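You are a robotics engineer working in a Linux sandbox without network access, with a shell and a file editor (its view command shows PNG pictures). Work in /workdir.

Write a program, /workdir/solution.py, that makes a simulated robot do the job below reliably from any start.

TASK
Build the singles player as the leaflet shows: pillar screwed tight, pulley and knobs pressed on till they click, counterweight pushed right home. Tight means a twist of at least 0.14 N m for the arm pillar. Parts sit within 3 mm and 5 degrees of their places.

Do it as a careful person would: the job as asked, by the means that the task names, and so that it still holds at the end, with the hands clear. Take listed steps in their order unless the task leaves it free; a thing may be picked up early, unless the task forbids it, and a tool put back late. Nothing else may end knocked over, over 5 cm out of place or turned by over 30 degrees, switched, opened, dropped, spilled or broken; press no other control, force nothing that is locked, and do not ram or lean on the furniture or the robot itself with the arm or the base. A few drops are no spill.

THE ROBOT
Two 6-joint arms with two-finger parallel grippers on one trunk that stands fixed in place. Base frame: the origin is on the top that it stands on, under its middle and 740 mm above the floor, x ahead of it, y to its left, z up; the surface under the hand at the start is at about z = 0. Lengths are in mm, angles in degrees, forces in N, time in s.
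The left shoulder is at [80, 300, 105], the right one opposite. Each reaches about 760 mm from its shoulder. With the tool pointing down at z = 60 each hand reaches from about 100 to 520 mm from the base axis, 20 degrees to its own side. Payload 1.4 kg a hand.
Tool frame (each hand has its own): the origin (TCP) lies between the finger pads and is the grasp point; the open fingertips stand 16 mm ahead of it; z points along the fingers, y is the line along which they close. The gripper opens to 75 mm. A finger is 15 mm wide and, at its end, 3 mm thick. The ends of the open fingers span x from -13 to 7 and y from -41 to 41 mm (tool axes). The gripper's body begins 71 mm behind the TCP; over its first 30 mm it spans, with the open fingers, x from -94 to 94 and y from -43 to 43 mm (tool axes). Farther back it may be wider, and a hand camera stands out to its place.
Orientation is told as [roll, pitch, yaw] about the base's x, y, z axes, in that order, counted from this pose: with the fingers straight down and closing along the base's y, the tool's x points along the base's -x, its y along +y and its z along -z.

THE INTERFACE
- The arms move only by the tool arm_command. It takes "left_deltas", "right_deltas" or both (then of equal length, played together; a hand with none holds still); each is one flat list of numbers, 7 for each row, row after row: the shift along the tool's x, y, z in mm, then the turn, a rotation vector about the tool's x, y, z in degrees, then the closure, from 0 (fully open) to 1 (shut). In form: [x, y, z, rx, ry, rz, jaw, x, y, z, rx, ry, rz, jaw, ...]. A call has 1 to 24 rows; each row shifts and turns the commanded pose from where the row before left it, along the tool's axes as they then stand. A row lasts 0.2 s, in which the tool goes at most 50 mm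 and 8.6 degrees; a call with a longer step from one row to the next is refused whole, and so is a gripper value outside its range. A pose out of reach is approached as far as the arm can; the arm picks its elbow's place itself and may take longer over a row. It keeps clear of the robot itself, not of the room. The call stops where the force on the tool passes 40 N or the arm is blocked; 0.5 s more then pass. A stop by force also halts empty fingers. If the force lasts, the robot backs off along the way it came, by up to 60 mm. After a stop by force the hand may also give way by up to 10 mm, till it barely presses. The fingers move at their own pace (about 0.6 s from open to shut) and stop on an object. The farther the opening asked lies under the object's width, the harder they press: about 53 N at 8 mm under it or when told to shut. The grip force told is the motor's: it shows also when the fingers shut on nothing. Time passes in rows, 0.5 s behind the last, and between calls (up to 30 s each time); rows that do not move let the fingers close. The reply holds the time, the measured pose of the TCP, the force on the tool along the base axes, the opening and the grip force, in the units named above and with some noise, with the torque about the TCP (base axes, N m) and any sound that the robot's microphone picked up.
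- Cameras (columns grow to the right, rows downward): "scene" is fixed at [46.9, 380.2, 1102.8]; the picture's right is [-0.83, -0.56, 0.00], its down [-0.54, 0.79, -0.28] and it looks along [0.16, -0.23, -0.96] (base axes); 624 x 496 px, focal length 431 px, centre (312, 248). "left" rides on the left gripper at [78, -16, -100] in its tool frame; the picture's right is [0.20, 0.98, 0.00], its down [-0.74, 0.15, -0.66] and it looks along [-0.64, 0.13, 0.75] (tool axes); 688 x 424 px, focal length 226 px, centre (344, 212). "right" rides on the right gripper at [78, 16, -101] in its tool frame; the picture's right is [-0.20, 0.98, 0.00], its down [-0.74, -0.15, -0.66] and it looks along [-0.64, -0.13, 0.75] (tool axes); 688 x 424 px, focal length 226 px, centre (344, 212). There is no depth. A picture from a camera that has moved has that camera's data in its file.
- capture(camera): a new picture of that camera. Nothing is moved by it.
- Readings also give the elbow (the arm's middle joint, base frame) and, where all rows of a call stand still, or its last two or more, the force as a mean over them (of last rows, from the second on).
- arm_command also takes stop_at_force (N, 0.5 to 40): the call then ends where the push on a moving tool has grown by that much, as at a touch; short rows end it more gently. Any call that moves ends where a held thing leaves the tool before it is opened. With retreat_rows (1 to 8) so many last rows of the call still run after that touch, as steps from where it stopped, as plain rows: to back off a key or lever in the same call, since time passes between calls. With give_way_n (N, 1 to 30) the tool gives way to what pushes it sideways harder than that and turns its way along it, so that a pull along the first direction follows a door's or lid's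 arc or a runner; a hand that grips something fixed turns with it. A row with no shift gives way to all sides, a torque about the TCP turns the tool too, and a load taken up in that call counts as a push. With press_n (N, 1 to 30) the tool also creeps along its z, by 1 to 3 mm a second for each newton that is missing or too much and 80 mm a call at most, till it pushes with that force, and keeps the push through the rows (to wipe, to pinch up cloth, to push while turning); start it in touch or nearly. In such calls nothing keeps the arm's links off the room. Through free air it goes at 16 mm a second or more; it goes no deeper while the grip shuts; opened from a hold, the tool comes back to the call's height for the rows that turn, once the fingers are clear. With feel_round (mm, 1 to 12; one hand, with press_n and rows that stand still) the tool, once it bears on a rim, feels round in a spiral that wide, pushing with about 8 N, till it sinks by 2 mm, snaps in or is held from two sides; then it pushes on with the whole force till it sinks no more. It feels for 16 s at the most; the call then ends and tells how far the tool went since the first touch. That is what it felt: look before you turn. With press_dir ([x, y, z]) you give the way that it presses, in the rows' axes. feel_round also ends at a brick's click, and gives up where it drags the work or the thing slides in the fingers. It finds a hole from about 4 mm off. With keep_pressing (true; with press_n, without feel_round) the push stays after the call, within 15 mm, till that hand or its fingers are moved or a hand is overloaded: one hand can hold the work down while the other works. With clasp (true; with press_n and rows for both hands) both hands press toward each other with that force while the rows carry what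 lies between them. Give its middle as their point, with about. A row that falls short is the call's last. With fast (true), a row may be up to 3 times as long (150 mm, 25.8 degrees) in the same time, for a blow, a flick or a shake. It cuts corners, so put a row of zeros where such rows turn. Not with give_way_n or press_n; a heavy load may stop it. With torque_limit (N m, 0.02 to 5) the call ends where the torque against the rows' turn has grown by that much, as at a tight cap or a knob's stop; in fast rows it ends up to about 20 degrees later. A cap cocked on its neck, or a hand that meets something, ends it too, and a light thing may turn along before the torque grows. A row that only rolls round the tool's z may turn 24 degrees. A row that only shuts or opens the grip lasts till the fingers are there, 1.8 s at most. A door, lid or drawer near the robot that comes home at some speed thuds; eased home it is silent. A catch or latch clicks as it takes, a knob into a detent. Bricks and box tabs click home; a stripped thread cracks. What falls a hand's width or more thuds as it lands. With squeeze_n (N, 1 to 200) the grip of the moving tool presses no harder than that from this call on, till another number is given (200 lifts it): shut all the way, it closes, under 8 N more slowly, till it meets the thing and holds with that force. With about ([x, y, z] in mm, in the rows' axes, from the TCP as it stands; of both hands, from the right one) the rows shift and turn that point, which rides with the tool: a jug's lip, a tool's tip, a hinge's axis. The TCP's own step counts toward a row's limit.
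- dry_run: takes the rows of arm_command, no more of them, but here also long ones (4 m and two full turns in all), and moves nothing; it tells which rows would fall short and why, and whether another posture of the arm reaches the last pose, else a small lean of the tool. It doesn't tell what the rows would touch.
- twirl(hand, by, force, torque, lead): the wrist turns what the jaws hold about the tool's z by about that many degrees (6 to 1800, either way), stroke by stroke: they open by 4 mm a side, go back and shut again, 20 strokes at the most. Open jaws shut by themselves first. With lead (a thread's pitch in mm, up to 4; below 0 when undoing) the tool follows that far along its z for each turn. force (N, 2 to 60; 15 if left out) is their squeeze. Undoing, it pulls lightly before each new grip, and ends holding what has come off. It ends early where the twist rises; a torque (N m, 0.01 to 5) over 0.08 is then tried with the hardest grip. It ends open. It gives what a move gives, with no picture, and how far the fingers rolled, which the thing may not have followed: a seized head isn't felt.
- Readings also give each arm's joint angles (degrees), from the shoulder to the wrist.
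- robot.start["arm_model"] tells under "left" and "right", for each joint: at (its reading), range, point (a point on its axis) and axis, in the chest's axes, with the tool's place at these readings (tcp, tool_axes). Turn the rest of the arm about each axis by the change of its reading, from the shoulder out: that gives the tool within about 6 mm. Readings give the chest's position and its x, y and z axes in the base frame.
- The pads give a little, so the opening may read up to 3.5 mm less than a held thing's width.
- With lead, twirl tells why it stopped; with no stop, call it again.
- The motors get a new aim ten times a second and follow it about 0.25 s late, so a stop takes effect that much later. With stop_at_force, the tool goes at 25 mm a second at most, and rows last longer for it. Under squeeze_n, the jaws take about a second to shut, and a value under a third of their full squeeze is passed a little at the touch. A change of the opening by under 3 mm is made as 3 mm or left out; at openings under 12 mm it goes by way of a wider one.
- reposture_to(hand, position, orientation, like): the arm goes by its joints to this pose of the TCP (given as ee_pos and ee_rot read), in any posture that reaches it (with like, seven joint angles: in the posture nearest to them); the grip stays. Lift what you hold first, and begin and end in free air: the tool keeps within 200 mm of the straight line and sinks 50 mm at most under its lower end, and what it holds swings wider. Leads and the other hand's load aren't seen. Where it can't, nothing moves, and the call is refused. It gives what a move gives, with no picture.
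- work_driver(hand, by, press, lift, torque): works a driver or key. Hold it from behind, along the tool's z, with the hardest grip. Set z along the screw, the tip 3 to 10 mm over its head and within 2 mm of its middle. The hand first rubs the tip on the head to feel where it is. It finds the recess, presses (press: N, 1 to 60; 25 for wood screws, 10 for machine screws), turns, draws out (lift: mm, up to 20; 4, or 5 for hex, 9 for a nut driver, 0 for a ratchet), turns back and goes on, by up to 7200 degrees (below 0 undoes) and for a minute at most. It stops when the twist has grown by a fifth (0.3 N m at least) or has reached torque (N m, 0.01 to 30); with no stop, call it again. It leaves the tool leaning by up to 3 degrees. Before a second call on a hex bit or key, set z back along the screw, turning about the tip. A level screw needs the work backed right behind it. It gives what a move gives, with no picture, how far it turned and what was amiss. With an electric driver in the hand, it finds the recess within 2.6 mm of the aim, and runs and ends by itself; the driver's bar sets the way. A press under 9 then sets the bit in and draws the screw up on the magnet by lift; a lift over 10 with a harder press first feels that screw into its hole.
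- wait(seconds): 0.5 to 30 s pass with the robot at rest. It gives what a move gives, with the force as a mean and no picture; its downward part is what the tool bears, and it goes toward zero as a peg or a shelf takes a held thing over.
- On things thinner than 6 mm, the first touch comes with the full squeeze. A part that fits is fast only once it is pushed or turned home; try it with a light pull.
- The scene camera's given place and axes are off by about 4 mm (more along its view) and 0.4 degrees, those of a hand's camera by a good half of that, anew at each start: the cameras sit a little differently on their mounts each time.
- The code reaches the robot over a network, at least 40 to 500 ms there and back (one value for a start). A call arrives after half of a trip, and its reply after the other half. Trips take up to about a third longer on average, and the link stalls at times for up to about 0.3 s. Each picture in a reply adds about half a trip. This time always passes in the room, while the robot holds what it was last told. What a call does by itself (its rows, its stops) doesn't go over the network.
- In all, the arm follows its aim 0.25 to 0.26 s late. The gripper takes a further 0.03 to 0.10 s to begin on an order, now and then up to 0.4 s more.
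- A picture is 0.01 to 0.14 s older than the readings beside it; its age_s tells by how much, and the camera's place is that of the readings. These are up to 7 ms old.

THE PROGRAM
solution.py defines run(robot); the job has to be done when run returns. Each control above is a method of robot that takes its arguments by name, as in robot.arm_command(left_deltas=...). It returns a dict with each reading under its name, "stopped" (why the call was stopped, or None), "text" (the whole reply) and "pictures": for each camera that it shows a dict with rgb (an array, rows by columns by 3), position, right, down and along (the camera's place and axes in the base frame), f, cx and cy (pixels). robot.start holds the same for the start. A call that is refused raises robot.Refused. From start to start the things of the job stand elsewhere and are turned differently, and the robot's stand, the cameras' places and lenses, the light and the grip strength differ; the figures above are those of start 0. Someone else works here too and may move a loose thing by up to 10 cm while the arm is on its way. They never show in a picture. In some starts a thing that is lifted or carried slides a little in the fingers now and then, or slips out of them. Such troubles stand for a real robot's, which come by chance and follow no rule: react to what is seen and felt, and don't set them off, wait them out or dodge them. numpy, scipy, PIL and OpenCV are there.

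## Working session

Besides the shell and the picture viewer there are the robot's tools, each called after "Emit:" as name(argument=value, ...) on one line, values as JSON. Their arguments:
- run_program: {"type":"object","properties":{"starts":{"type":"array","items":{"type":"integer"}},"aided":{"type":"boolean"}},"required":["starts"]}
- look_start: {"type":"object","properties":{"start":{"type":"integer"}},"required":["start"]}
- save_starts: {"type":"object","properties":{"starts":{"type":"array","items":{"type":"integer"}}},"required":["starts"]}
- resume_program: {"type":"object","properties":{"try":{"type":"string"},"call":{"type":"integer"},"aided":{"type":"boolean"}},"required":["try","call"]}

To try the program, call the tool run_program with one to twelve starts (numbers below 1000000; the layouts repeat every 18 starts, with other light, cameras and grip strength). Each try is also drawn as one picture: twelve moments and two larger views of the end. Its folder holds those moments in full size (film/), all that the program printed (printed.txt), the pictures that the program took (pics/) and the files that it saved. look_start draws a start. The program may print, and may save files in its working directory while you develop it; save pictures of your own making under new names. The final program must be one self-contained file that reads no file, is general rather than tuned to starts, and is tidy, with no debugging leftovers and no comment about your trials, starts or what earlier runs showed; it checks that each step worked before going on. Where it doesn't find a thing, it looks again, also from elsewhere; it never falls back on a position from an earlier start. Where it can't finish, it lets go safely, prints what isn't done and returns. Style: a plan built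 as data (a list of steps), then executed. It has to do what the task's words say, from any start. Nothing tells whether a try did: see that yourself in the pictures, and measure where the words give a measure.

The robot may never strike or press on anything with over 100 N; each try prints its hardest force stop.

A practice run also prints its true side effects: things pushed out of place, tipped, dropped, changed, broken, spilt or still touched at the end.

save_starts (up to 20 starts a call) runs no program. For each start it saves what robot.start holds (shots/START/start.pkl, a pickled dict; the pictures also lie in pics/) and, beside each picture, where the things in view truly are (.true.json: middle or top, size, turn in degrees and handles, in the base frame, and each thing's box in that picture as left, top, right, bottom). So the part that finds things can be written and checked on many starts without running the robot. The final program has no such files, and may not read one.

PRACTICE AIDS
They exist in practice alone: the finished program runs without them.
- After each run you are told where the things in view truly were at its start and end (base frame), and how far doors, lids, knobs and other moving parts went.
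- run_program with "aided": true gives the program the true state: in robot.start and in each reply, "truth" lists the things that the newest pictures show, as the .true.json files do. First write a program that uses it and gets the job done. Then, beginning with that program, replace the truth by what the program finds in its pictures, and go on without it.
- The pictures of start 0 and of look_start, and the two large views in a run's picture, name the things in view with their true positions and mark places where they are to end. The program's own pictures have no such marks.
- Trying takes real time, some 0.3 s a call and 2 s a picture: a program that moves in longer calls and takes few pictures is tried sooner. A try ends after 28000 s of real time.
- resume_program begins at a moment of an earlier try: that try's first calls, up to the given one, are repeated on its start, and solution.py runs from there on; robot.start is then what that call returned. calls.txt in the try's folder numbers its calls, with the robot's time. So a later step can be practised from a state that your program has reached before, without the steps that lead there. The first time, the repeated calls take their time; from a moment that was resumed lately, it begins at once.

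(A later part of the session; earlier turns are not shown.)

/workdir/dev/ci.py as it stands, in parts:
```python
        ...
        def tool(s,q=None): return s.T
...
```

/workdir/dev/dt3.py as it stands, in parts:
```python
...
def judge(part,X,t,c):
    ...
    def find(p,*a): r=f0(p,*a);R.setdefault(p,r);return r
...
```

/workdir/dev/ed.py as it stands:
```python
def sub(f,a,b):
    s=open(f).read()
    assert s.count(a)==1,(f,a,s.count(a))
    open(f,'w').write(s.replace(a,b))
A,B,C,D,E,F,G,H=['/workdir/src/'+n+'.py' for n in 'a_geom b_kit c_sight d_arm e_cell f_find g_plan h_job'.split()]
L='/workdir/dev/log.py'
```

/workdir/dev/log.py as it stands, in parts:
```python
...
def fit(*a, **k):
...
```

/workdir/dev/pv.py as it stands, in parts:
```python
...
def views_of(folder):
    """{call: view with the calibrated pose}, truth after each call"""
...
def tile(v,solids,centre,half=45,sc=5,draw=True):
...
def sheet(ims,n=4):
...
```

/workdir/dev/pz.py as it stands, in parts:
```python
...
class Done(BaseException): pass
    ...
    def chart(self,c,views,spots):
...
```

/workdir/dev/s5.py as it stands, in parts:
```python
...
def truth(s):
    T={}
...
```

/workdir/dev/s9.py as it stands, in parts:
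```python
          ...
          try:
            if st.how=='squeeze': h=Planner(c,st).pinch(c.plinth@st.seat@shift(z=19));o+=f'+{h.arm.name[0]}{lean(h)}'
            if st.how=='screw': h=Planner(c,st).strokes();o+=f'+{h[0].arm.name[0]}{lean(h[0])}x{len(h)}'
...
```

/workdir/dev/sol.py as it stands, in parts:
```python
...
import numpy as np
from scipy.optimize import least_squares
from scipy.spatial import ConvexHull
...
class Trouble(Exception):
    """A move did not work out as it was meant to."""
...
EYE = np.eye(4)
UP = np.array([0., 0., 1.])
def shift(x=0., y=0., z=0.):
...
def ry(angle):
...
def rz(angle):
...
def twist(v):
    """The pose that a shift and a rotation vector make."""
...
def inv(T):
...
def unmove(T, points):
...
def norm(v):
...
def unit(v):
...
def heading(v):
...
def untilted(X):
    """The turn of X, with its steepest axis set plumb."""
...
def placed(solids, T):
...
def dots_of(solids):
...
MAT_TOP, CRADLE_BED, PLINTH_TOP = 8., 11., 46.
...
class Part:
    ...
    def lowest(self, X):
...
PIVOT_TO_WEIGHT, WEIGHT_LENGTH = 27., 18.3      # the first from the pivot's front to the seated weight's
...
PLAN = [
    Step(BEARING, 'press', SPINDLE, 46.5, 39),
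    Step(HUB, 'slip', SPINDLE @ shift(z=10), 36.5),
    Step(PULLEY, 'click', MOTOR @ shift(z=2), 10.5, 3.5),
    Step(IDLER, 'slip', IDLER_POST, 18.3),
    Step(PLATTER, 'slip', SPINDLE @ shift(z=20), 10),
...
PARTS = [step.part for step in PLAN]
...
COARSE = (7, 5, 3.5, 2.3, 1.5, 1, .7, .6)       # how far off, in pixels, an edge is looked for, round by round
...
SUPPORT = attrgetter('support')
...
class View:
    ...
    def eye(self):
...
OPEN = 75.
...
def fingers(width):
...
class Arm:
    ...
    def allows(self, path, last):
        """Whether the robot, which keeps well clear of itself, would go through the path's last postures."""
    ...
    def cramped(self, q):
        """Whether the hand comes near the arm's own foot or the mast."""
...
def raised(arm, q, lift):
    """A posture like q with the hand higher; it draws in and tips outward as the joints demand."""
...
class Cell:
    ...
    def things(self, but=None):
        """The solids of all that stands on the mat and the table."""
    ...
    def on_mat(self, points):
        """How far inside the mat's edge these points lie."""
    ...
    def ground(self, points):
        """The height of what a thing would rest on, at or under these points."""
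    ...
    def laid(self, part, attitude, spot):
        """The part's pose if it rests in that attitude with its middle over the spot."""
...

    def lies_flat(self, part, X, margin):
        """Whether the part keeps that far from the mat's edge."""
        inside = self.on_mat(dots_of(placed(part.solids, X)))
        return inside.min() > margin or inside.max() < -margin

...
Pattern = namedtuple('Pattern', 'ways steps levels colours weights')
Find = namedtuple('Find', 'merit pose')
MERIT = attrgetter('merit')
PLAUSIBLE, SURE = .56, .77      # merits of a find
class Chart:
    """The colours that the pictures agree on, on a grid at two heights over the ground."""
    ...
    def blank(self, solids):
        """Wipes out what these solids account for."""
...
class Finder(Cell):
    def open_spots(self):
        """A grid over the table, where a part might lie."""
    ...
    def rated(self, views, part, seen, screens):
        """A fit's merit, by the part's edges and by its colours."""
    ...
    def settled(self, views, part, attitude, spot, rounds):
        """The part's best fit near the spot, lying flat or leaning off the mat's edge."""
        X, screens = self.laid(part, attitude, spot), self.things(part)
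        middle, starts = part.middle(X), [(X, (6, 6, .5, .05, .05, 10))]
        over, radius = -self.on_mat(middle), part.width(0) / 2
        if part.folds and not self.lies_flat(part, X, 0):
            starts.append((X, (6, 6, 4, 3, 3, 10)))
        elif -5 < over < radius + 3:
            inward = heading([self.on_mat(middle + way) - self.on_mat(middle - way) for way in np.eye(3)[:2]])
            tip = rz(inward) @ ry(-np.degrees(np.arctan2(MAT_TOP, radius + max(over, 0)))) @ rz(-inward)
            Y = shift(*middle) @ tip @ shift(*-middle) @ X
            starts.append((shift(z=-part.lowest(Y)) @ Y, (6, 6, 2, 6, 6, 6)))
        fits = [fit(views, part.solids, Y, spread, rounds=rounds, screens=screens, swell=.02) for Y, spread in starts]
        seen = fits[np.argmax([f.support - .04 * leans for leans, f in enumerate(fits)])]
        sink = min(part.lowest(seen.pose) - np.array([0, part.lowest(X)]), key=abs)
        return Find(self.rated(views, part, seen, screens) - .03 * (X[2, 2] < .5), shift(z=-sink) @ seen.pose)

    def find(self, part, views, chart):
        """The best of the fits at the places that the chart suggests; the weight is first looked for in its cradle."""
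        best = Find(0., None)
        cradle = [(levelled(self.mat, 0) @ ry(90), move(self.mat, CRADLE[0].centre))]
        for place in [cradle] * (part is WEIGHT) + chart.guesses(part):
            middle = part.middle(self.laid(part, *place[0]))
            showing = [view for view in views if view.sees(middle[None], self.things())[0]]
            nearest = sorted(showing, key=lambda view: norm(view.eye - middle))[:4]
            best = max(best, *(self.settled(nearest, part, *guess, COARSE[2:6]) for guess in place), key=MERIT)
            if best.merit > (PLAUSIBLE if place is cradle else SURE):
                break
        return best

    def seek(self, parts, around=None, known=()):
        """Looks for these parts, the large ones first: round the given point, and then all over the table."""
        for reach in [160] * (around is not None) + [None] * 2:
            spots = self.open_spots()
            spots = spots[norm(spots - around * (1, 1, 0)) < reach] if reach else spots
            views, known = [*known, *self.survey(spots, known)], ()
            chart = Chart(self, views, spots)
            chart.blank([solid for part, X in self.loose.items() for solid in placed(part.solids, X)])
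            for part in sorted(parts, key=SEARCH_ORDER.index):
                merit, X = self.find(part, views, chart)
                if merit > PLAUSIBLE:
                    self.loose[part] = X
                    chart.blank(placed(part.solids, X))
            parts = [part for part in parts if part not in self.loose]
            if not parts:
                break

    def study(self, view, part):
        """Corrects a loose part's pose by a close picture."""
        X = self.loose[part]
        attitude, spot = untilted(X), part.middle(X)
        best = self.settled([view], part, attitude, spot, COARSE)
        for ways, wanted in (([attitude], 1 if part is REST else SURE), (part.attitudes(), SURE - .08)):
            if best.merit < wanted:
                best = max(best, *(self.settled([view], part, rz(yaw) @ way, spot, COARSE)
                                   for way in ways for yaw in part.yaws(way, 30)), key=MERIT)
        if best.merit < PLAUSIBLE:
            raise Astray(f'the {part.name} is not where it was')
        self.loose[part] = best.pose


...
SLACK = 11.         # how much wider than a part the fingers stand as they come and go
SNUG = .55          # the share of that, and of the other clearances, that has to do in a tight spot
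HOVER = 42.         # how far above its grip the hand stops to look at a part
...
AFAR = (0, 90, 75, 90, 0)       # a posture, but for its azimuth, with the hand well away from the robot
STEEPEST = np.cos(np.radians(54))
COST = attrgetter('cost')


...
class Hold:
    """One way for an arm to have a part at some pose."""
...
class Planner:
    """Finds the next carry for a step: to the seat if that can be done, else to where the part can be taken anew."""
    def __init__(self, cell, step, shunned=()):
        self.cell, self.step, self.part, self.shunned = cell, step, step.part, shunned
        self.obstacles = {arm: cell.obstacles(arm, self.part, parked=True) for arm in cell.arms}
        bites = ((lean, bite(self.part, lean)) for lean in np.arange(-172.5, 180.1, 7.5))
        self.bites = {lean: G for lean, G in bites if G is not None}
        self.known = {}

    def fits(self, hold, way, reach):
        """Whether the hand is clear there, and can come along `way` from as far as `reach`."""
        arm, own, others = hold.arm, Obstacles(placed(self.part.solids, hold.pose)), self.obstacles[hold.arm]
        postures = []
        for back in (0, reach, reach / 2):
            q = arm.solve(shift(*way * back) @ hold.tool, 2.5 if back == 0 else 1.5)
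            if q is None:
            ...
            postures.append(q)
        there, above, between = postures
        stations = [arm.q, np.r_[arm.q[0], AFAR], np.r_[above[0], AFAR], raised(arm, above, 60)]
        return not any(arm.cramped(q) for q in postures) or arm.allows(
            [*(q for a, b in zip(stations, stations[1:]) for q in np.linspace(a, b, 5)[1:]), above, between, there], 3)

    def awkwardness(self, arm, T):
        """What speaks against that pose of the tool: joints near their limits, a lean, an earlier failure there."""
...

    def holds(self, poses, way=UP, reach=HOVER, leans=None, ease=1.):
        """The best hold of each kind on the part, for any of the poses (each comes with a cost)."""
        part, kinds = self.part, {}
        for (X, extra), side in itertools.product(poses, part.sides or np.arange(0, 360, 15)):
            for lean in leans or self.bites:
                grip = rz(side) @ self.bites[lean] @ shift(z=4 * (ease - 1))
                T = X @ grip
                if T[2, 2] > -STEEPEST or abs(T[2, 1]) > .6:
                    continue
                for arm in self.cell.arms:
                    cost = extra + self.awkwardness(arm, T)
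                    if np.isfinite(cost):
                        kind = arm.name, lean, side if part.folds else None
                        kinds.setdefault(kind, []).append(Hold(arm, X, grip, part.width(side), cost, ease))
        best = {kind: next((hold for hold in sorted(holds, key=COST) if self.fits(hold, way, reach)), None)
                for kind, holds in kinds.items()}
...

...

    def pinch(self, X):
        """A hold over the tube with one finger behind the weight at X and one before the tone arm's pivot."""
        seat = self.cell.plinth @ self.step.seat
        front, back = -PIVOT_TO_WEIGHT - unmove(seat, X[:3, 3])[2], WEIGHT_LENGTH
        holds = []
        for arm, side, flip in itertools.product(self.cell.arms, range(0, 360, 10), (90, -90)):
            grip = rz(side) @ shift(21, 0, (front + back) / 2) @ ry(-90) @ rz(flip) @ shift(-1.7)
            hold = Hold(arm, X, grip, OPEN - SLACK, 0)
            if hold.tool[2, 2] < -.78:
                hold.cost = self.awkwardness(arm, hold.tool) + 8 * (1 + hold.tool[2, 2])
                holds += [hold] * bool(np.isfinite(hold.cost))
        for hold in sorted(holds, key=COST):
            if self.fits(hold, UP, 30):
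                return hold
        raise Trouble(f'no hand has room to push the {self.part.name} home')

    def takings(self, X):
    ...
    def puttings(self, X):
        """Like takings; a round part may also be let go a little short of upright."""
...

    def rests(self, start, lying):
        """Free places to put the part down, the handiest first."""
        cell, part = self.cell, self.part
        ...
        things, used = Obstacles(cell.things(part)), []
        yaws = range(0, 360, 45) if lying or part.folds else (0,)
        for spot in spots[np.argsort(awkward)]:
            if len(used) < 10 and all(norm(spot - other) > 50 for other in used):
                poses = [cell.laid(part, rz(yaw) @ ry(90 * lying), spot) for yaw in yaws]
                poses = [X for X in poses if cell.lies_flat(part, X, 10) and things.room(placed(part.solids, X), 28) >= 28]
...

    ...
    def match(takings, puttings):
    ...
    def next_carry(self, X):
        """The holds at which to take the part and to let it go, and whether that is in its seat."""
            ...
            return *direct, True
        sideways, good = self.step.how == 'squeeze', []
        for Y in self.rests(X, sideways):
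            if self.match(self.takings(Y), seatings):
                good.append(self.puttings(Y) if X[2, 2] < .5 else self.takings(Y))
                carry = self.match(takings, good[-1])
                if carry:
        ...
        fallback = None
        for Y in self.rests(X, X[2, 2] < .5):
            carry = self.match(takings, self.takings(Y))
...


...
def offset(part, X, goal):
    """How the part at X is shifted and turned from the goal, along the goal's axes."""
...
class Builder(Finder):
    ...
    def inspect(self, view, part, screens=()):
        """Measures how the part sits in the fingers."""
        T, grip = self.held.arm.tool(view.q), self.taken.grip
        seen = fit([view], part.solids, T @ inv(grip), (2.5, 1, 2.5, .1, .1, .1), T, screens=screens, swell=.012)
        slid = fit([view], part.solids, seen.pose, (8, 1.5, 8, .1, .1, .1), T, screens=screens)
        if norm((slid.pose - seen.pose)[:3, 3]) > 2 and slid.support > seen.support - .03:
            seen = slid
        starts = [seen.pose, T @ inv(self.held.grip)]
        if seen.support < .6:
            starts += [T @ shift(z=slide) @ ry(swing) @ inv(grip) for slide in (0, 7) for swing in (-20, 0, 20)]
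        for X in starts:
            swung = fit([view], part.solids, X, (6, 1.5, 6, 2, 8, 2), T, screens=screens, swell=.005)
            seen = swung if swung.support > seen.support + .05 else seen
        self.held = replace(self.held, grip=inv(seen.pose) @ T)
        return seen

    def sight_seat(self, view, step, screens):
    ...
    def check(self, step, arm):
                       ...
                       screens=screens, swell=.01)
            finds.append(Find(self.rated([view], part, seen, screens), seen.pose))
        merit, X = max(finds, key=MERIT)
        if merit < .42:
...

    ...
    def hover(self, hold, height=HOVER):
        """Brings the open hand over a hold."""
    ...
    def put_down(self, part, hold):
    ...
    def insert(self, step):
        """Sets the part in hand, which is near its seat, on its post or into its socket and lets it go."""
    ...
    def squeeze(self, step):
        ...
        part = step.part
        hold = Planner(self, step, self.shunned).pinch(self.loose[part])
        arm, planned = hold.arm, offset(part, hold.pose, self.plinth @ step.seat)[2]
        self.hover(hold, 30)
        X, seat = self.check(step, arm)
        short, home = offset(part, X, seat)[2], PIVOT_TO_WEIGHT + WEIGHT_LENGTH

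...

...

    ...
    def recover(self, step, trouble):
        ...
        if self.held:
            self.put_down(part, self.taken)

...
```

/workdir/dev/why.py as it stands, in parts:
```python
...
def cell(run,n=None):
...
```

```bash
cd /workdir; python3 - <<'EOF'
import sys;sys.path.insert(0,'dev')
from ed import *
sub(H,'''        """Measures how the part sits in the fingers."""
        T, grip = self.held.arm.tool(view.q), self.taken.grip
        seen = fit([view], part.solids, T @ inv(grip), (2.5, 1, 2.5, .1, .1, .1), T, screens=screens, swell=.012)
        slid = fit([view], part.solids, seen.pose, (8, 1.5, 8, .1, .1, .1), T, screens=screens)
        if norm((slid.pose - seen.pose)[:3, 3]) > 2 and slid.support > seen.support - .03:
            seen = slid
        starts = [seen.pose, T @ inv(self.held.grip)]
        if seen.support < .6:
            starts += [T @ shift(z=slide) @ ry(swing) @ inv(grip) for slide in (0, 7) for swing in (-20, 0, 20)]
        for X in starts:
            swung = fit([view], part.solids, X, (6, 1.5, 6, 2, 8, 2), T, screens=screens, swell=.005)
            seen = swung if swung.support > seen.support + .05 else seen
        self.held = replace(self.held, grip=inv(seen.pose) @ T)
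        return seen
''','''        """Measures how the part sits in the fingers; it takes plain evidence to believe that it has slid or swung."""
        T = self.held.arm.tool(view.q)

        def refit(X, spread, rounds=COARSE, swell=.005):
            return fit([view], part.solids, X, spread, T, rounds, screens, swell)

        was = T @ inv(self.held.grip)
        seen = refit(was, (2, 1, 2, .1, .1, .1), COARSE if self.held is self.taken else COARSE[4:], .022)
        slid = refit(was, (8, 1.5, 8, .1, .1, .1))
        seen = slid if slid.support > seen.support + .05 else seen
        starts = [seen.pose] + [T @ shift(z=slide) @ ry(swing) @ inv(self.taken.grip)
                                for slide in (0, 7) for swing in (-20, 0, 20) if seen.support < .6]
        swung = max((refit(X, (6, 1.5, 6, 2, 8, 2)) for X in starts), key=SUPPORT)
        seen = swung if swung.support > seen.support + .1 else seen
        if seen.support < .25:
            raise Trouble(f'the {part.name} is not to be seen in the fingers')
        self.held = replace(self.held, grip=inv(seen.pose) @ T)
        return seen
''')
sub(G,'''    def pinch(self, X):
        """A hold over the tube with one finger behind the weight at X and one before the tone arm's pivot."""
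        seat = self.cell.plinth @ self.step.seat
        front, back = -PIVOT_TO_WEIGHT - unmove(seat, X[:3, 3])[2], WEIGHT_LENGTH
        holds = []
        for arm, side, flip in itertools.product(self.cell.arms, range(0, 360, 10), (90, -90)):
            grip = rz(side) @ shift(21, 0, (front + back) / 2) @ ry(-90) @ rz(flip) @ shift(-1.7)
            hold = Hold(arm, X, grip, OPEN - SLACK, 0)
            if hold.tool[2, 2] < -.78:
                hold.cost = self.awkwardness(arm, hold.tool) + 8 * (1 + hold.tool[2, 2])
                holds += [hold] * bool(np.isfinite(hold.cost))
        for hold in sorted(holds, key=COST):
            if self.fits(hold, UP, 30):
                return hold
''','''    def pinch(self, short):
        """A hold over the tube, one finger behind the weight, which is so far short, and one before the pivot."""
        X, holds = self.cell.plinth @ self.step.seat @ shift(z=short), []
        between = shift(21.3, 0, (WEIGHT_LENGTH - PIVOT_TO_WEIGHT - short) / 2) @ ry(-90)
        for arm, side, flip in itertools.product(self.cell.arms, range(0, 360, 10), (90, -90)):
            grip = rz(side) @ between @ rz(flip) @ shift(-1.7)
            T = X @ grip
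            if T[2, 2] < -.78:
                holds.append(Hold(arm, X, grip, OPEN, self.awkwardness(arm, T) + 8 * (1 + T[2, 2])))
        for ease, hold in itertools.product((1, SNUG), sorted(holds, key=COST)):
            if np.isfinite(hold.cost) and self.fits(replace(hold, ease=ease), UP, 30):
                return hold
''')
sub(H,'''        hold = Planner(self, step, self.shunned).pinch(self.loose[part])
        arm, planned = hold.arm, offset(part, hold.pose, self.plinth @ step.seat)[2]
        self.hover(hold, 30)
''','''        planned = np.clip(offset(part, self.loose[part], self.plinth @ step.seat)[2], 0, step.travel - 2)
        hold = Planner(self, step, self.shunned).pinch(planned)
        arm = hold.arm
        self.hover(hold, 30)
''')
EOF
sed -i 's/pinch(c.plinth@st.seat@shift(z=19))/pinch(19)/' dev/s9.py; ./build.sh dev/hook.py dev/log.py; cd dev; export OMP_NUM_THREADS=1 OPENBLAS_NUM_THREADS=1; python3 ci.py 0 1 2 3 4 5 6 7 8 9 > /tmp/a.txt & cd ..; head -12 dev/s5.py; python3 dev/s9.py 3; python3 dev/why2.py; wait; cat /tmp/a.txt; ls shots/3 shots/3/*
```

```text
2023 dev/sol.py
import sys;sys.path.insert(0,'dev')
from solh import *
import pickle,json,glob
np.set_printoptions(suppress=True,precision=2,linewidth=200)
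def truth(s):
    T={}
    for f in glob.glob(f'shots/{s}/pics/*.true.json'):
        for t in json.load(open(f))['things']:T[t['name']]=t
    return T
if __name__=='__main__':
  ims=[]
  for s in range(18):
3 beari:!!there is no way to bring the brass bearing to its seat hub:L-7/-7 pulle:!!no hand can get at the motor pulley wheel:R-15/-15 platt:L-7/-7 adapt:L-7/-7 pilla:R-30/44@100,0>L-7/-7+l0x11 rest:R-23/-23 arm:L-15/-15 count:R-8/-8@181,0>L-8/-8+l0 knob:R-30/-30 knob:R-7/-7@190,0>L-7/-7 10
brass bearing 190
   -3.4 left 30 52.5 [ 1.8  5.5 11.8 20.   2.6] [-37.  15. 130.  71.  86. -13.] -0.19
   -4.3 left 45 52.5 [ 1.8  5.5  0.7 20.   3.9] [-47.  18. 128.  72.  81. -12.] -0.26
   -7.2 left 15 52.5 [ 2.8  5.5 20.  20.  -1.2] [-26.  11. 131.  69.  92. -13.] -0.1
   -8.2 left 60 45.0 [-0.   5.5  1.8 20.  -2.2] [-58.  14. 132.  69.  75. -10.] -0.32
   -8.3 left 45 45.0 [ 1.4  5.5 14.4 20.  -2.3] [-48.  11. 132.  68.  80. -12.] -0.26
   -8.8 left 60 52.5 [ 1.6  5.5 -3.8 18.4  3. ] [-57.  22. 128.  73.  76. -11.] -0.32
   -10.6 left 75 45.0 [-1.   5.5 -3.3 20.  -4.6] [-68.  18. 133.  69.  70.  -9.] -0.36
   -10.6 left 0 67.5 [-8.7  5.5 -5.5 -2.6  0.6] [-13.  25. 128.  71. 100.  -9.] 0.0
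   -10.9 left 30 45.0 [ 2.5  5.5 20.  20.  -4.9] [-38.   7. 133.  67.  85. -13.] -0.19
   -14.0 left 0 52.5 [ 3.4  5.5 20.  20.  -8. ] [-15.   8. 134.  68.  98. -13.] 0.0
   -14.4 left 120 22.5 [-2.5  5.5  8.5 20.  -8.4] [-99.  -4. 151.  60.  63.  10.] -0.32
   -14.7 left 120 15.0 [-0.6  5.5 17.9 20.  -8.7] [-98. -15. 154.  60.  64.  15.] -0.32
18
motor pulley 56
   -1.5 left 15 120.0 [-0.5  5.5 17.4 20.  46.4] [-80.  24. 114.  71.  74.  -0.] -0.26
   -3.2 left 15 105.0 [-2.2  5.5 20.  20.  37.4] [-81.   8. 127.  58.  74.   4.] -0.26
   -3.2 left 15 82.5 [-2.2  5.5 20.  20.  14.9] [-80. -16. 144.  42.  77.  10.] -0.26
   -3.3 left 15 97.5 [-2.3  5.5 20.  20.  33.1] [-81.   0. 132.  53.  75.   6.] -0.26
   -3.3 left 15 90.0 [-2.3  5.5 20.  20.  23.1] [-80.  -8. 138.  47.  76.   8.] -0.26
   -3.4 left 15 67.5 [-2.4  5.5 20.  20.   5.7] [-77. -35. 155.  35.  81.  16.] -0.26
   -3.4 left 15 112.5 [-2.4  5.5 20.  20.  44.1] [-81.  16. 121.  64.  74.   2.] -0.26
   -3.4 left 15 75.0 [-2.4  5.5 20.  20.   8.9] [-79. -25. 149.  38.  79.  13.] -0.26
   -3.5 left 15 52.5 [-2.5  5.5 20.  20.   2.5] [-70. -57. 165.  32.  90.  23.] -0.26
   -3.5 left 15 127.5 [-1.2  5.5  1.5 20.  46.4] [-80.  31. 109.  76.  74.  -2.] -0.26
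   -3.9 left 345 97.5 [-2.9  5.5 20.  20.  50. ] [-61.   8. 124.  61. 100.  29.] 0.26
   -4.1 left 0 112.5 [-3.1  5.5 20.  20.  48.9] [-73.  17. 118.  66.  85.  14.] 0.0
[[  0.    -1.    -0.03 138.28]
 [  0.     0.03  -1.   472.  ]
 [  1.     0.     0.     8.  ]
 [  0.     0.     0.     1.  ]]
bearing old 18 med [-0.   -0.14 -0.06  0.01  0.73] mad [0.4  0.45 0.55] 0
ter hub old 16 med [-0.09  0.11  0.05 -0.55  0.66] mad [0.23 0.33 0.21] 0
 pulley old 17 med [-0.83 -0.11 -0.69 -0.06  0.78] mad [0.49 0.52 0.53] 0
r wheel old 13 med [-0.05 -0.29 -0.61  0.07  0.82] mad [0.66 0.26 0.83] 0
platter old 2 med [-0.67 -0.65 -0.3  -0.72  0.79] mad [0.04 0.44 0.09] 0
adapter old 18 med [-0.57  0.21  0.17 -0.42  0.8 ] mad [0.69 0.48 0.52] 0
 pillar old 14 med [-0.09  0.08 -0.4  -0.17  0.77] mad [0.59 0.93 0.94] 45:390 ASTRAY 45:392 ASTRAY 45:396 ASTRAY 45:399 ASTRAY 4
rm rest old 48 med [-0.02 -0.09 -0.05 -0.72  0.71] mad [1.53 0.47 0.84] 37:579[-2 -1  0  0] 37:727[3 0 0 3] 37:741[-1  0  1  4] 37:760[-1 -1  0 -5] 37:778[-1 -1  0 -5] 38:823[-2  1 -2  2] 41:484[-2  2 -1 -2] 41:490[-2  1 -2 -1] 42:586[2 0 0 1] 12
one arm old 61 med [ 0.23  0.43 -0.36  0.12  0.79] mad [0.61 0.44 0.58] 0
rweight old 6 med [-0.2   0.61  0.35 -0.22  0.76] mad [0.32 0.21 0.45] 0
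shots/3/start.pkl

shots/3:
pics
start.pkl

shots/3/pics:
000_left.json
000_left.png
000_left.true.json
000_right.json
000_right.png
000_right.true.json
000_scene.json
000_scene.png
000_scene.true.json
```

```bash
cd /workdir; python3 - <<'EOF'
import sys;sys.path.insert(0,'dev')
from s9 import *
for s in range(18):
    T=truth(s)
    if s==3:
        for n,t in T.items(): print(n,t['centre'],t['yaw'],t['tilt'])
print(open('runs/019_start3/solution.py').read()[-1500:])
EOF
cat runs/019_start3/printed.txt | head -40; cat runs/019_start3/log.txt | head -40
```

```text
walnut plinth [277.0, 135.0, 51.0] 167.0 0
brass bearing [141.0, 356.0, 10.0] -169.0 22
platter hub [216.0, 367.0, 18.0] -124.0 0
idler wheel [220.0, -204.0, 17.0] 6.0 0
spoked platter [401.0, 446.0, 13.0] -70.0 0
singles adapter [162.0, -80.0, 15.0] 154.0 0
arm rest [400.0, -235.0, 32.0] -90.0 0
tone arm [308.0, -89.0, 19.0] -90.0 0
counterweight [305.0, -165.0, 23.0] -90.0 90
motor pulley [138.0, 464.0, 8.0] 88.0 90
arm pillar [447.0, -153.0, 21.0] 72.0 90
speed knob [424.0, -271.0, 17.0] -89.0 0
volume knob [286.0, -288.0, 17.0] 103.0 0
blue work mat [305.0, 110.0, 7.0] -90.0 0
singles player leaflet [582.0, 97.0, 133.0] -89.0 0
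-1.0, 6.0, 20.0, 20.0, -13.0], [[-89.5, -21.3, 144.6, 72.1, 65.5, 9.3], [-89.6, -18.8, 148.3, 66.0, 65.5, 9.2], [-89.7, -15.6, 151.7, 59.4, 65.5, 9.1]]), (105.0, 22.5, [-1.0, 6.0, 17.0, 20.0, -14.0], [[-89.7, -11.6, 142.3, 73.1, 64.6, 5.6], [-89.8, -8.5, 145.4, 66.9, 64.6, 5.5], [-89.9, -4.8, 148.2, 60.5, 64.6, 5.4]]), (112.5, 7.5, [-1.0, 6.0, 20.0, 20.0, -12.0], [[-92.3, -31.4, 147.5, 72.2, 66.3, 17.1], [-92.4, -29.6, 151.7, 66.3, 66.3, 16.9], [-92.6, -26.9, 155.5, 59.8, 66.4, 16.8]]), (112.5, 15.0, [-1.0, 6.0, 20.0, 20.0, -10.0], [[-93.8, -21.3, 145.7, 72.5, 64.7, 12.2], [-93.9, -18.6, 149.3, 66.3, 64.8, 12.1], [-94.0, -15.2, 152.6, 59.6, 64.8, 12.0]]), (112.5, 22.5, [-1.0, 6.0, 13.0, 20.0, -11.0], [[-94.3, -11.4, 143.6, 73.2, 63.6, 8.1], [-94.4, -8.1, 146.7, 66.9, 63.7, 8.0], [-94.5, -4.1, 149.3, 60.3, 63.7, 7.9]]), (120.0, 15.0, [-1.0, 6.0, 18.0, 20.0, -9.0], [[-98.1, -21.4, 146.9, 73.0, 64.2, 15.1], [-98.2, -18.6, 150.5, 66.6, 64.2, 15.0], [-98.3, -15.0, 153.7, 59.8, 64.2, 14.9]]), (352.5, 52.5, [3.0, 6.0, 20.0, 20.0, -12.0], [[-9.1, 1.5, 130.3, 77.8, 100.6, -12.4], [-9.1, 4.1, 133.1, 72.4, 100.6, -12.5], [-9.1, 7.3, 135.5, 66.8, 100.7, -12.5]])]:
        above=np.array(above)
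        stations = [arm.q, np.r_[arm.q[0], AFAR], np.r_[above[0], AFAR], raised(arm, above, 60)]
        path=[*(q for a, b in zip(stations, stations[1:]) for q in np.linspace(a, b, 5)[1:]), above, np.array(between), np.array(there)]
        print(side,lean,m,arm.allows(path,3),arm.allows(path,1))

0.0 52.5 [3.0, 6.0, 20.0, 20.0, -8.0] True True
7.5 45.0 [2.0, 6.0, 20.0, 20.0, -11.0] False False
7.5 52.5 [3.0, 6.0, 20.0, 20.0, -4.0] True True
15.0 45.0 [2.0, 6.0, 20.0, 20.0, -9.0] False False
15.0 52.5 [3.0, 6.0, 20.0, 20.0, -1.0] True True
22.5 45.0 [2.0, 6.0, 20.0, 20.0, -7.0] False False
22.5 52.5 [3.0, 6.0, 17.0, 20.0, 1.0] True True
30.0 37.5 [3.0, 6.0, 20.0, 20.0, -13.0] False False
30.0 45.0 [3.0, 6.0, 20.0, 20.0, -5.0] False False
30.0 52.5 [2.0, 6.0, 12.0, 20.0, 3.0] True True
37.5 37.5 [3.0, 6.0, 20.0, 20.0, -12.0] False False
37.5 45.0 [2.0, 6.0, 20.0, 20.0, -3.0] False False
37.5 52.5 [2.0, 6.0, 6.0, 20.0, 4.0] True True
45.0 37.5 [2.0, 6.0, 20.0, 20.0, -11.0] False False
45.0 45.0 [1.0, 6.0, 14.0, 20.0, -2.0] False False
45.0 52.5 [2.0, 6.0, 1.0, 20.0, 4.0] True True
52.5 37.5 [1.0, 6.0, 20.0, 20.0, -11.0] False False
52.5 45.0 [1.0, 6.0, 8.0, 20.0, -2.0] False False
52.5 52.5 [2.0, 6.0, -4.0, 20.0, 4.0] True True
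60.0 37.5 [0.0, 6.0, 15.0, 20.0, -10.0] False False
60.0 45.0 [-0.0, 6.0, 2.0, 20.0, -2.0] True True
60.0 52.5 [2.0, 6.0, -4.0, 18.0, 3.0] True True
67.5 37.5 [-0.0, 6.0, 11.0, 20.0, -11.0] False False
67.5 45.0 [-1.0, 6.0, -2.0, 20.0, -3.0] False False
75.0 37.5 [-1.0, 6.0, 9.0, 20.0, -13.0] False False
75.0 45.0 [-1.0, 6.0, -3.0, 20.0, -5.0] False False
97.5 0.0 [-1.0, 6.0, 20.0, 20.0, -14.0] False False
105.0 7.5 [-1.0, 6.0, 20.0, 20.0, -9.0] False False
105.0 15.0 [-1.0, 6.0, 20.0, 20.0, -13.0] False False
105.0 22.5 [-1.0, 6.0, 17.0, 20.0, -14.0] False False
112.5 7.5 [-1.0, 6.0, 20.0, 20.0, -12.0] False False
112.5 15.0 [-1.0, 6.0, 20.0, 20.0, -10.0] False False
112.5 22.5 [-1.0, 6.0, 13.0, 20.0, -11.0] False False
120.0 15.0 [-1.0, 6.0, 18.0, 20.0, -9.0] False False
352.5 52.5 [3.0, 6.0, 20.0, 20.0, -12.0] False Falsecat: runs/019_start3/log.txt: No such file or directory
```

Emit:
look_start(start=3)

```text
t: 0.0
left_ee_pos: [397.4, 295.2, 112.1]
left_ee_rot: [-0.6, 0.9, 0.0]
left_force: [-0.8, -0.3, 0.0]
left_torque: [0.02, -0.06, 0.04]
left_width: 75.0
left_grasp_force: 0.1
left_joint angles: [0.5, 25.3, 0.0, 76.6, 79.0, 89.4, 0.5]
left_elbow: [192.8, 298.9, 344.0]
right_ee_pos: [396.9, -295.9, 119.4]
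right_ee_rot: [0.4, 1.9, -0.2]
right_force: [0.1, -1.0, -0.3]
right_torque: [-0.01, -0.01, -0.03]
right_width: 75.0
right_grasp_force: 0.1
right_joint angles: [0.4, 26.3, 0.0, 73.7, 81.8, 89.6, 0.7]
right_elbow: [197.0, -298.9, 342.1]
chest position: [0.1, -0.0, 105.1]
chest axes: [[1.0, 0.0, 0.0], [0.0, 1.0, 0.0], [0.0, 0.0, 1.0]]
pictures: runs/021_start3/pics/000_scene.png, runs/021_start3/pics/000_right.png, runs/021_start3/pics/000_left.png
```

View /workdir/runs/021_start3/pics/000_scene.png

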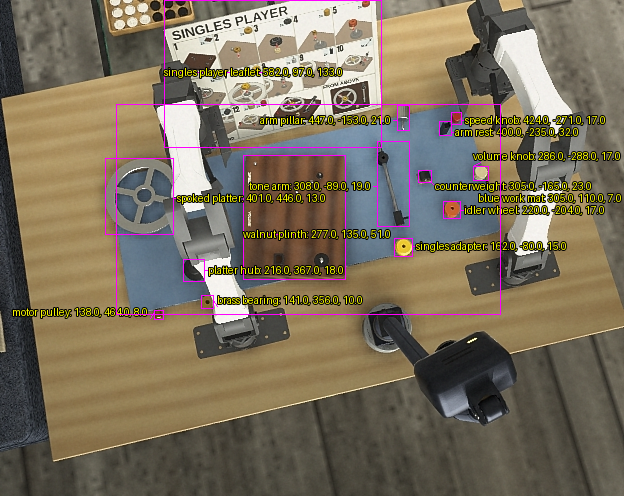

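```bash
cd /workdir; python3 - <<'EOF'
import sys;sys.path.insert(0,'dev')
from s9 import *
for s in range(18):
    T=truth(s);o=[]
    for n,t in T.items():
        if n in [p.name for p in PARTS]:
            c=np.array(t['centre']);d=min(norm(c[:2]-(60,300)),norm(c[:2]-(60,-300)))
            if d<190 or d>430: o.append(f"{n.split()[-1]} {c[:2].astype(int)} d{d:.0f} t{t['tilt']}")
    print(s,T.get('blue work mat',{}).get('centre'),*o,sep=' | ')
EOF
```

```text
0 | [355.0, 160.0, 7.0] | bearing [196 175] d185 t30 | pillar [ 492 -108] d473 t90
1 | [355.0, 260.0, 7.0] | bearing [112 415] d126 t0 | platter [393 615] d458 t0 | rest [450 -85] d445 t0 | pillar [491  22] d513 t90
2 | None | hub [  40 -159] d142 t0 | adapter [ -28 -349] d101 t0
3 | [305.0, 110.0, 7.0] | bearing [141 356] d98 t22 | hub [216 367] d170 t0 | wheel [ 220 -204] d187 t0 | pulley [138 464] d182 t90
4 | [355.0, 160.0, 7.0] | bearing [ 99 168] d138 t0 | hub [148 386] d123 t0 | platter [439 520] d438 t0 | pillar [ 489 -135] d460 t90
5 | [355.0, -40.0, 7.0] | adapter [ 216 -268] d159 t0
6 | [355.0, 10.0, 7.0] | hub [135 222] d108 t0 | adapter [ 197 -277] d139 t26 | pulley [225 279] d166 t0
7 | [355.0, -40.0, 7.0] | bearing [136 135] d182 t0 | pulley [ 32 132] d170 t0 | pillar [ 496 -266] d437 t90
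8 | [355.0, -240.0, 7.0] | hub [  68 -115] d185 t0 | rest [ 450 -585] d483 t0 | pillar [ 483 -540] d486 t90
9 | [355.0, 60.0, 7.0] | bearing [217 247] d166 t0 | pulley [188 414] d171 t0
10 | [355.0, 160.0, 7.0] | bearing [217 371] d172 t0 | hub [ 92 477] d180 t0 | platter [467 504] d455 t0 | arm [418 -30] d448 t0
11 | [360.0, -224.0, 7.0] | bearing [  68 -163] d137 t0 | rest [ 452 -570] d476 t0 | knob [ 395 -623] d465 t0
12 | [355.0, 160.0, 7.0] | bearing [212 358] d163 t0 | adapter [121 206] d112 t0 | arm [491 103] d474 t0 | pillar [429 -66] d437 t90
13 | [355.0, 256.0, 7.0] | hub [139 441] d162 t0 | rest [451 -89] d444 t0 | pillar [479 -46] d490 t90
14 | [355.0, 260.0, 7.0] | bearing [192 426] d182 t24 | platter [409 607] d465 t0 | rest [450 -85] d445 t0 | pillar [419   3] d466 t90
15 | [361.0, 182.0, 7.0] | bearing [207 278] d149 t0 | platter [468 530] d468 t0 | adapter [111 138] d170 t0 | pulley [104 459] d165 t0 | pillar [ 469 -120] d447 t90
16 | [355.0, 260.0, 7.0] | bearing [127 432] d148 t0 | hub [181 326] d124 t11 | platter [415 609] d471 t0 | rest [450 -85] d445 t0 | pillar [482  -6] d514 t90
17 | [305.0, 110.0, 7.0] | hub [169 387] d139 t0
```

```bash
cd /workdir; python3 - <<'EOF'
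import sys;sys.path.insert(0,'dev')
from ed import *
sub(A,'from scipy.optimize import least_squares','from scipy.optimize import least_squares, linprog')
sub(E,'''    def lies_flat(self, part, X, margin):''','''    def propped(self, part, X):
        """The pose in which the part, tipping downhill from X, leans on whatever stands higher under it."""
        for _ in range(2):
            dots = dots_of(placed(part.solids, X))
            middle, floor = dots.mean(0), self.ground(dots)
            if np.ptp(floor) == 0:
                break
            plane = np.c_[np.ones(len(dots)), (dots - middle)[:, :2]]
            lift, *slope = linprog([1, *-5 * unit(floor @ plane[:, 1:])], -plane, dots[:, 2] - floor,
                                   bounds=[(None, None), (-.7, .7), (-.7, .7)]).x
            tip = twist([0, 0, lift, *np.degrees(np.arctan([slope[1], -slope[0], 0]))])
            X = shift(*middle) @ tip @ shift(*-middle) @ X
        return X

    def lies_flat(self, part, X, margin):''')
sub(F,'''        """The part's best fit near the spot, lying flat or leaning off the mat's edge."""
        X, screens = self.laid(part, attitude, spot), self.things(part)
        middle, starts = part.middle(X), [(X, (6, 6, .5, .05, .05, 10))]
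        over, radius = -self.on_mat(middle), part.width(0) / 2
        if part.folds and not self.lies_flat(part, X, 0):
            starts.append((X, (6, 6, 4, 3, 3, 10)))
        elif -5 < over < radius + 3:
            inward = heading([self.on_mat(middle + way) - self.on_mat(middle - way) for way in np.eye(3)[:2]])
            tip = rz(inward) @ ry(-np.degrees(np.arctan2(MAT_TOP, radius + max(over, 0)))) @ rz(-inward)
            Y = shift(*middle) @ tip @ shift(*-middle) @ X
            starts.append((shift(z=-part.lowest(Y)) @ Y, (6, 6, 2, 6, 6, 6)))
        fits = [fit(views, part.solids, Y, spread, rounds=rounds, screens=screens, swell=.02) for Y, spread in starts]
        seen = fits[np.argmax([f.support - .04 * leans for leans, f in enumerate(fits)])]
        sink = min(part.lowest(seen.pose) - np.array([0, part.lowest(X)]), key=abs)
        return Find(self.rated(views, part, seen, screens) - .03 * (X[2, 2] < .5), shift(z=-sink) @ seen.pose)
''','''        """The part's best fit near the spot, lying flat or leaning off an edge."""
        X, screens = self.laid(part, attitude, spot), self.things(part)
        seen = fit(views, part.solids, X, (6, 6, .5, .05, .05, 10), None, rounds, screens, .02)
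        for Y in (self.propped(part, Y) for Y in (X, seen.pose)):
            if norm(Y[2, :3] - X[2, :3]) > .02:
                leaning = fit(views, part.solids, Y, (6, 6, 2.5, 6, 6, 10), None, rounds, screens, .02)
                seen = leaning if leaning.support > seen.support + .04 else seen
        sink = min(part.lowest(seen.pose) - np.array([0, MAT_TOP, part.lowest(X)]), key=abs)
        merit = self.rated(views, part, seen, screens) - .03 * (X[2, 2] < .5)
        return Find(merit, shift(z=-sink) @ seen.pose, seen.support)
''')
sub(F,"Find = namedtuple('Find', 'merit pose')","Find = namedtuple('Find', 'merit pose support')")
sub(F,"best = Find(0., None)","best = Find(0., None, 0.)")
sub(F,'''[160] * (around is not None) + [None] * 2:''','''[160] * (around is not None) + [None]:''')
sub(F,'''                merit, X = self.find(part, views, chart)''','''                merit, X, _ = self.find(part, views, chart)''')
sub(F,'''        if best.merit < PLAUSIBLE:
            raise Astray''','''        if best.merit < PLAUSIBLE and (best.support < .6 or best.merit < .4):      # shiny metal shows little colour
            raise Astray''')
sub(H,'''seen.pose))
        merit, X = max(finds, key=MERIT)''','''seen.pose, seen.support))
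        merit, X, _ = max(finds, key=MERIT)''')

sub(G,'''        self.known = {}
''','''        self.known, self.questions = {}, 0
''')
sub(G,'''        there, above, between = postures
        stations = [arm.q, np.r_[arm.q[0], AFAR], np.r_[above[0], AFAR], raised(arm, above, 60)]
        return not any(arm.cramped(q) for q in postures) or arm.allows(
''','''        if not any(arm.cramped(q) for q in postures):
            return True
        there, above, between = postures
        stations = [arm.q, np.r_[arm.q[0], AFAR], np.r_[above[0], AFAR], raised(arm, above, 60)]
        self.questions += 1
        return self.questions < 250 and arm.allows(
''')
sub(G,'''    def holds(self, poses, way=UP, reach=HOVER, leans=None, ease=1.):
        """The best hold of each kind on the part, for any of the poses (each comes with a cost)."""
        part, kinds = self.part, {}
        for (X, extra), side in itertools.product(poses, part.sides or np.arange(0, 360, 15)):
            for lean in leans or self.bites:
                grip = rz(side) @ self.bites[lean] @ shift(z=4 * (ease - 1))
                T = X @ grip
                if T[2, 2] > -STEEPEST or abs(T[2, 1]) > .6:
                    continue
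                for arm in self.cell.arms:
                    cost = extra + self.awkwardness(arm, T)
                    if np.isfinite(cost):
                        kind = arm.name, lean, side if part.folds else None
                        kinds.setdefault(kind, []).append(Hold(arm, X, grip, part.width(side), cost, ease))
''','''    def grips(self, leans, ease):
        """The ways to take the part, each as its kind, the tool's pose, the width and a cost."""
        part, length = self.part, self.part.band[1]
        for side in part.sides or range(0, 360, 15):
            for lean in leans or self.bites:
                grip = rz(side) @ self.bites[lean] @ shift(z=4 * (ease - 1))
                yield (lean, side * bool(part.folds)), grip, part.width(side), 0
            for flip in (90, -90) * (len(part.solids) == 1 and not leans):
                yield ('by its ends', flip), rz(side) @ shift(11.5, 0, length / 2) @ ACROSS @ rz(flip), length, 3

    def holds(self, poses, way=UP, reach=HOVER, leans=None, ease=1.):
        """The best hold of each kind on the part, for any of the poses (each comes with a cost)."""
        kinds = {}
        for (X, extra), (kind, grip, width, cost) in itertools.product(poses, self.grips(leans, ease)):
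            T = X @ grip
            for arm in self.cell.arms * bool(T[2, 2] < -STEEPEST and abs(T[2, 1]) < .6):
                hold = Hold(arm, X, grip, width, extra + cost + self.awkwardness(arm, T), ease)
                if np.isfinite(hold.cost):
                    kinds.setdefault((arm.name, kind), []).append(hold)
''')
sub(G,"COST = attrgetter('cost')\n","ACROSS = ry(-90)                # turns the tool to point at a part's axis from its x side\nCOST = attrgetter('cost')\n")
sub(G,"short) / 2) @ ry(-90)","short) / 2) @ ACROSS")
sub(G,'''    def rests(self, start, lying):
        """Free places to put the part down, the handiest first."""''','''    def rests(self, start, attitude, any_turn=False):
        """Free places to put the part down in that attitude, the handiest first."""''')
sub(G,'''        yaws = range(0, 360, 45) if lying or part.folds else (0,)
''','''        yaws = range(0, 360, 45) if any_turn or attitude[2, 2] < .5 or part.folds else (0,)
''')
sub(G,"rz(yaw) @ ry(90 * lying), spot)","rz(yaw) @ attitude, spot)")
sub(G,'''        sideways, good = self.step.how == 'squeeze', []
        for Y in self.rests(X, sideways):
            if self.match(self.takings(Y), seatings):
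                good.append(self.puttings(Y) if X[2, 2] < .5 else self.takings(Y))
''','''        good = []
        for Y in self.rests(X, ACROSS if self.step.how == 'squeeze' else EYE):
            if self.match(self.takings(Y), seatings):
                good.append(self.takings(Y) if self.match(takings, self.takings(Y)) else self.puttings(Y))
''')
sub(G,"for Y in self.rests(X, X[2, 2] < .5):","for Y in self.rests(X, ACROSS if X[2, 2] < .5 else EYE):")
open(G,'a').write('''
    def way_out(self, taken):
        """Where to put the part in hand down: where it was taken, unless that was on the plinth."""
        if self.cell.ground(self.part.middle(taken.pose)) < PLINTH_TOP:
            return taken
        for Y in self.rests(taken.pose, untilted(taken.pose), any_turn=True):
            if self.fits(replace(taken, pose=Y), UP, HOVER):
                return replace(taken, pose=Y)
        raise Trouble(f'there is no room to put the {self.part.name} down')
''')
sub(H,"self.put_down(part, self.taken)","self.put_down(part, Planner(self, step).way_out(self.taken))")
EOF
./build.sh dev/hook.py dev/log.py; export OMP_NUM_THREADS=1 OPENBLAS_NUM_THREADS=1; cat > dev/dw.py <<'EOF'
from pv import *
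from dt3 import judge
import time
run,name,a,b=sys.argv[1],sys.argv[2],int(sys.argv[3]),int(sys.argv[4])
part=next(p for p in PARTS if name in p.name)
c0,get,out,d=views_of(run)
from why import cell
c,_=cell(run,max(n for n in d['cks'] if n<=a));c.loose.pop(part,None)
views=[get(n) for n in out if a<=n<=b];t=views[-1].truth[part.name];print(len(views),t)
spots=c.open_spots();chart=Chart(c,views,spots);chart.blank([s for p,X in c.loose.items() for s in placed(p.solids,X)])
t0=time.time();r=c.find(part,views,chart);print(r.merit,r.support,part.middle(r.pose),judge(part,r.pose,t,c),time.time()-t0)
c.loose[part]=r.pose;st=PLAN[PARTS.index(part)]
try: a,b,fin=Planner(c,st).next_carry(r.pose);print(a.arm.name,a.cost,a.ease,b.cost,fin)
except Trouble as e: print(e)
near=sorted(views,key=lambda v:norm(v.eye-t['centre']))[:4]
sheet([tile(v,placed(part.solids,r.pose),np.array(t['centre']),half=100,sc=2) for v in near])
EOF
python3 dev/s9.py 3 > /tmp/a.txt & cd dev; python3 dw.py 020_start44 platter 316 351; python3 dw.py 020_start44 platter 301 315; wait; cat /tmp/a.txt
```

```text
2050 dev/sol.py
14 {'name': 'platter hub', 'centre': [300.0, -261.0, 66.0], 'size': [52.0, 52.0, 20.0], 'yaw': -151.0, 'tilt': 0, 'foot_top_z': [56.0, 76.0]}
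0.41110013206452833 0.4057911674128236 [-63.62 -34.07  15.  ] (np.float64(432.26160137065426), np.float64(179.99919247003166), 0) 2.4086008071899414
right 1.1763001613187418 1.0 0.9625307883613452 False
4 {'name': 'platter hub', 'centre': [300.0, -261.0, 66.0], 'size': [52.0, 52.0, 20.0], 'yaw': -151.0, 'tilt': 0, 'foot_top_z': [56.0, 76.0]}
0.5099235603572101 0.502739291521398 [ -66.88 -456.9    15.  ] (np.float64(419.6594126466282), np.float64(179.99719596102543), 0) 1.4021670818328857
right 1.1763325810676086 1.0 0.9263650608856803 False
3 beari:L33/36@220,570>L-7/-7 hub:L-7/-7 pulle:L0/-15@168,600>L38/-53 wheel:R-15/-15 platt:L-7/-7 adapt:L-7/-7 pilla:R-30/44@100,0>L-7/-7+l0x11 rest:R-23/-23 arm:L-15/-15 count:R0/0@199,0>R-15/-15+l0 knob:R-30/-30 knob:R-7/-7@190,0>L-7/-7 13Traceback (most recent call last):
  File "/workdir/dev/dw.py", line 16, in <module>
    sheet([tile(v,placed(part.solids,r.pose),np.array(t['centre']),half=100,sc=2) for v in near])
           ~~~~^^^^^^^^^^^^^^^^^^^^^^^^^^^^^^^^^^^^^^^^^^^^^^^^^^^^^^^^^^^^^^^^^^
  File "/workdir/dev/pv.py", line 20, in tile
    im=cv2.resize(np.pad(v.rgb[...,::-1],((200,200),(200,200),(0,0)))[o[1]+200:o[1]+200+2*half,o[0]+200:o[0]+200+2*half],None,fx=sc,fy=sc,interpolation=cv2.INTER_CUBIC)
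cv2.error: OpenCV(4.12.0) /io/opencv/modules/imgproc/src/resize.cpp:4208: error: (-215:Assertion failed) !ssize.empty() in function 'resize'
```

View /workdir/dev/v.png

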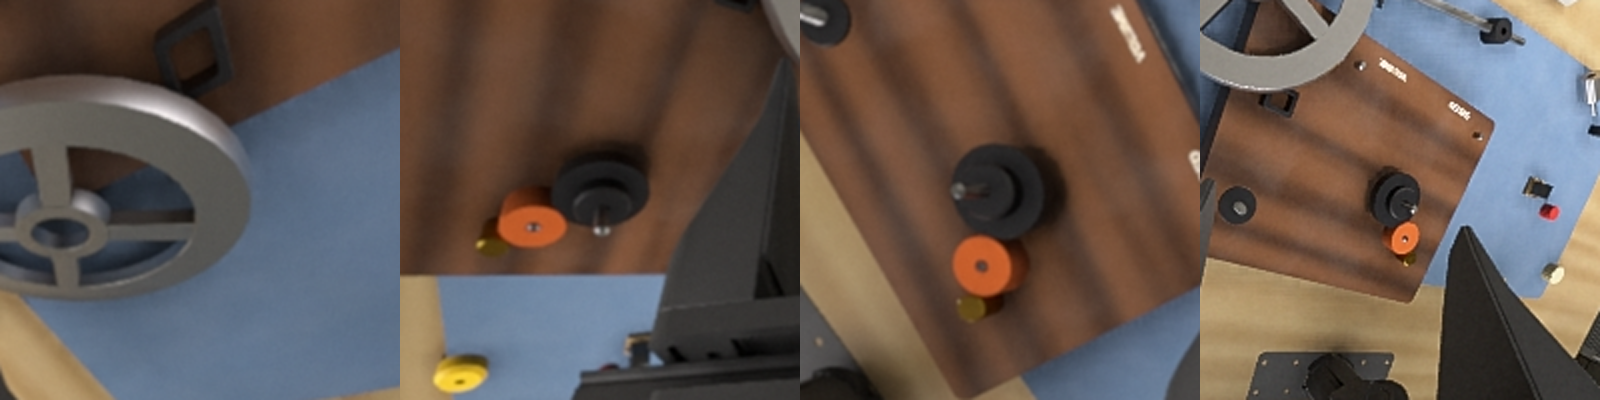

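```bash
cd /workdir/dev; export OMP_NUM_THREADS=1 OPENBLAS_NUM_THREADS=1; sed -i 's/^near=sorted(views/views=[v for v in views if v.sees(np.array([t["centre"]]))[0]];near=sorted(views/' dw.py; python3 dw.py 020_start44 spoked 316 351 &  python3 dw.py 020_start44 spoked 352 390; wait; python3 dw.py 020_start44 spoked 301 315
```

```text
14 {'name': 'spoked platter', 'centre': [431.0, -90.0, 45.0], 'size': [172.0, 172.0, 10.0], 'yaw': -169.0, 'tilt': 22, 'foot_top_z': [-6.0, 96.0]}
0.8308948854217632 0.8498407296048835 [433.98 -90.58  45.13] (np.float64(3.036593683735519), np.float64(0.20805692830795408), np.float64(0.5653896327110601)) 1.2717480659484863
right 0.5941744625315615 1.0 0.2554428034716217 True
14 {'name': 'spoked platter', 'centre': [431.0, -90.0, 45.0], 'size': [172.0, 172.0, 10.0], 'yaw': -169.0, 'tilt': 22, 'foot_top_z': [-6.0, 96.0]}
0.6154277488019259 0.5522162890474293 [433.73 -86.87  45.72] (np.float64(4.2156329360573075), np.float64(0.6432844280361216), np.float64(-4.6879490290577905)) 17.863850593566895
right 0.6483300564530904 1.0 0.2554428034716217 True
4 {'name': 'spoked platter', 'centre': [431.0, -90.0, 45.0], 'size': [172.0, 172.0, 10.0], 'yaw': -169.0, 'tilt': 22, 'foot_top_z': [-6.0, 96.0]}
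0.7942242427874553 0.7439099984610611 [430.31 -85.26  45.87] (np.float64(4.8660556206408065), np.float64(0.7553554311103312), np.float64(0.6560705479753608)) 0.7742745876312256
right 0.6105631151487958 1.0 0.2554428034716217 True
```

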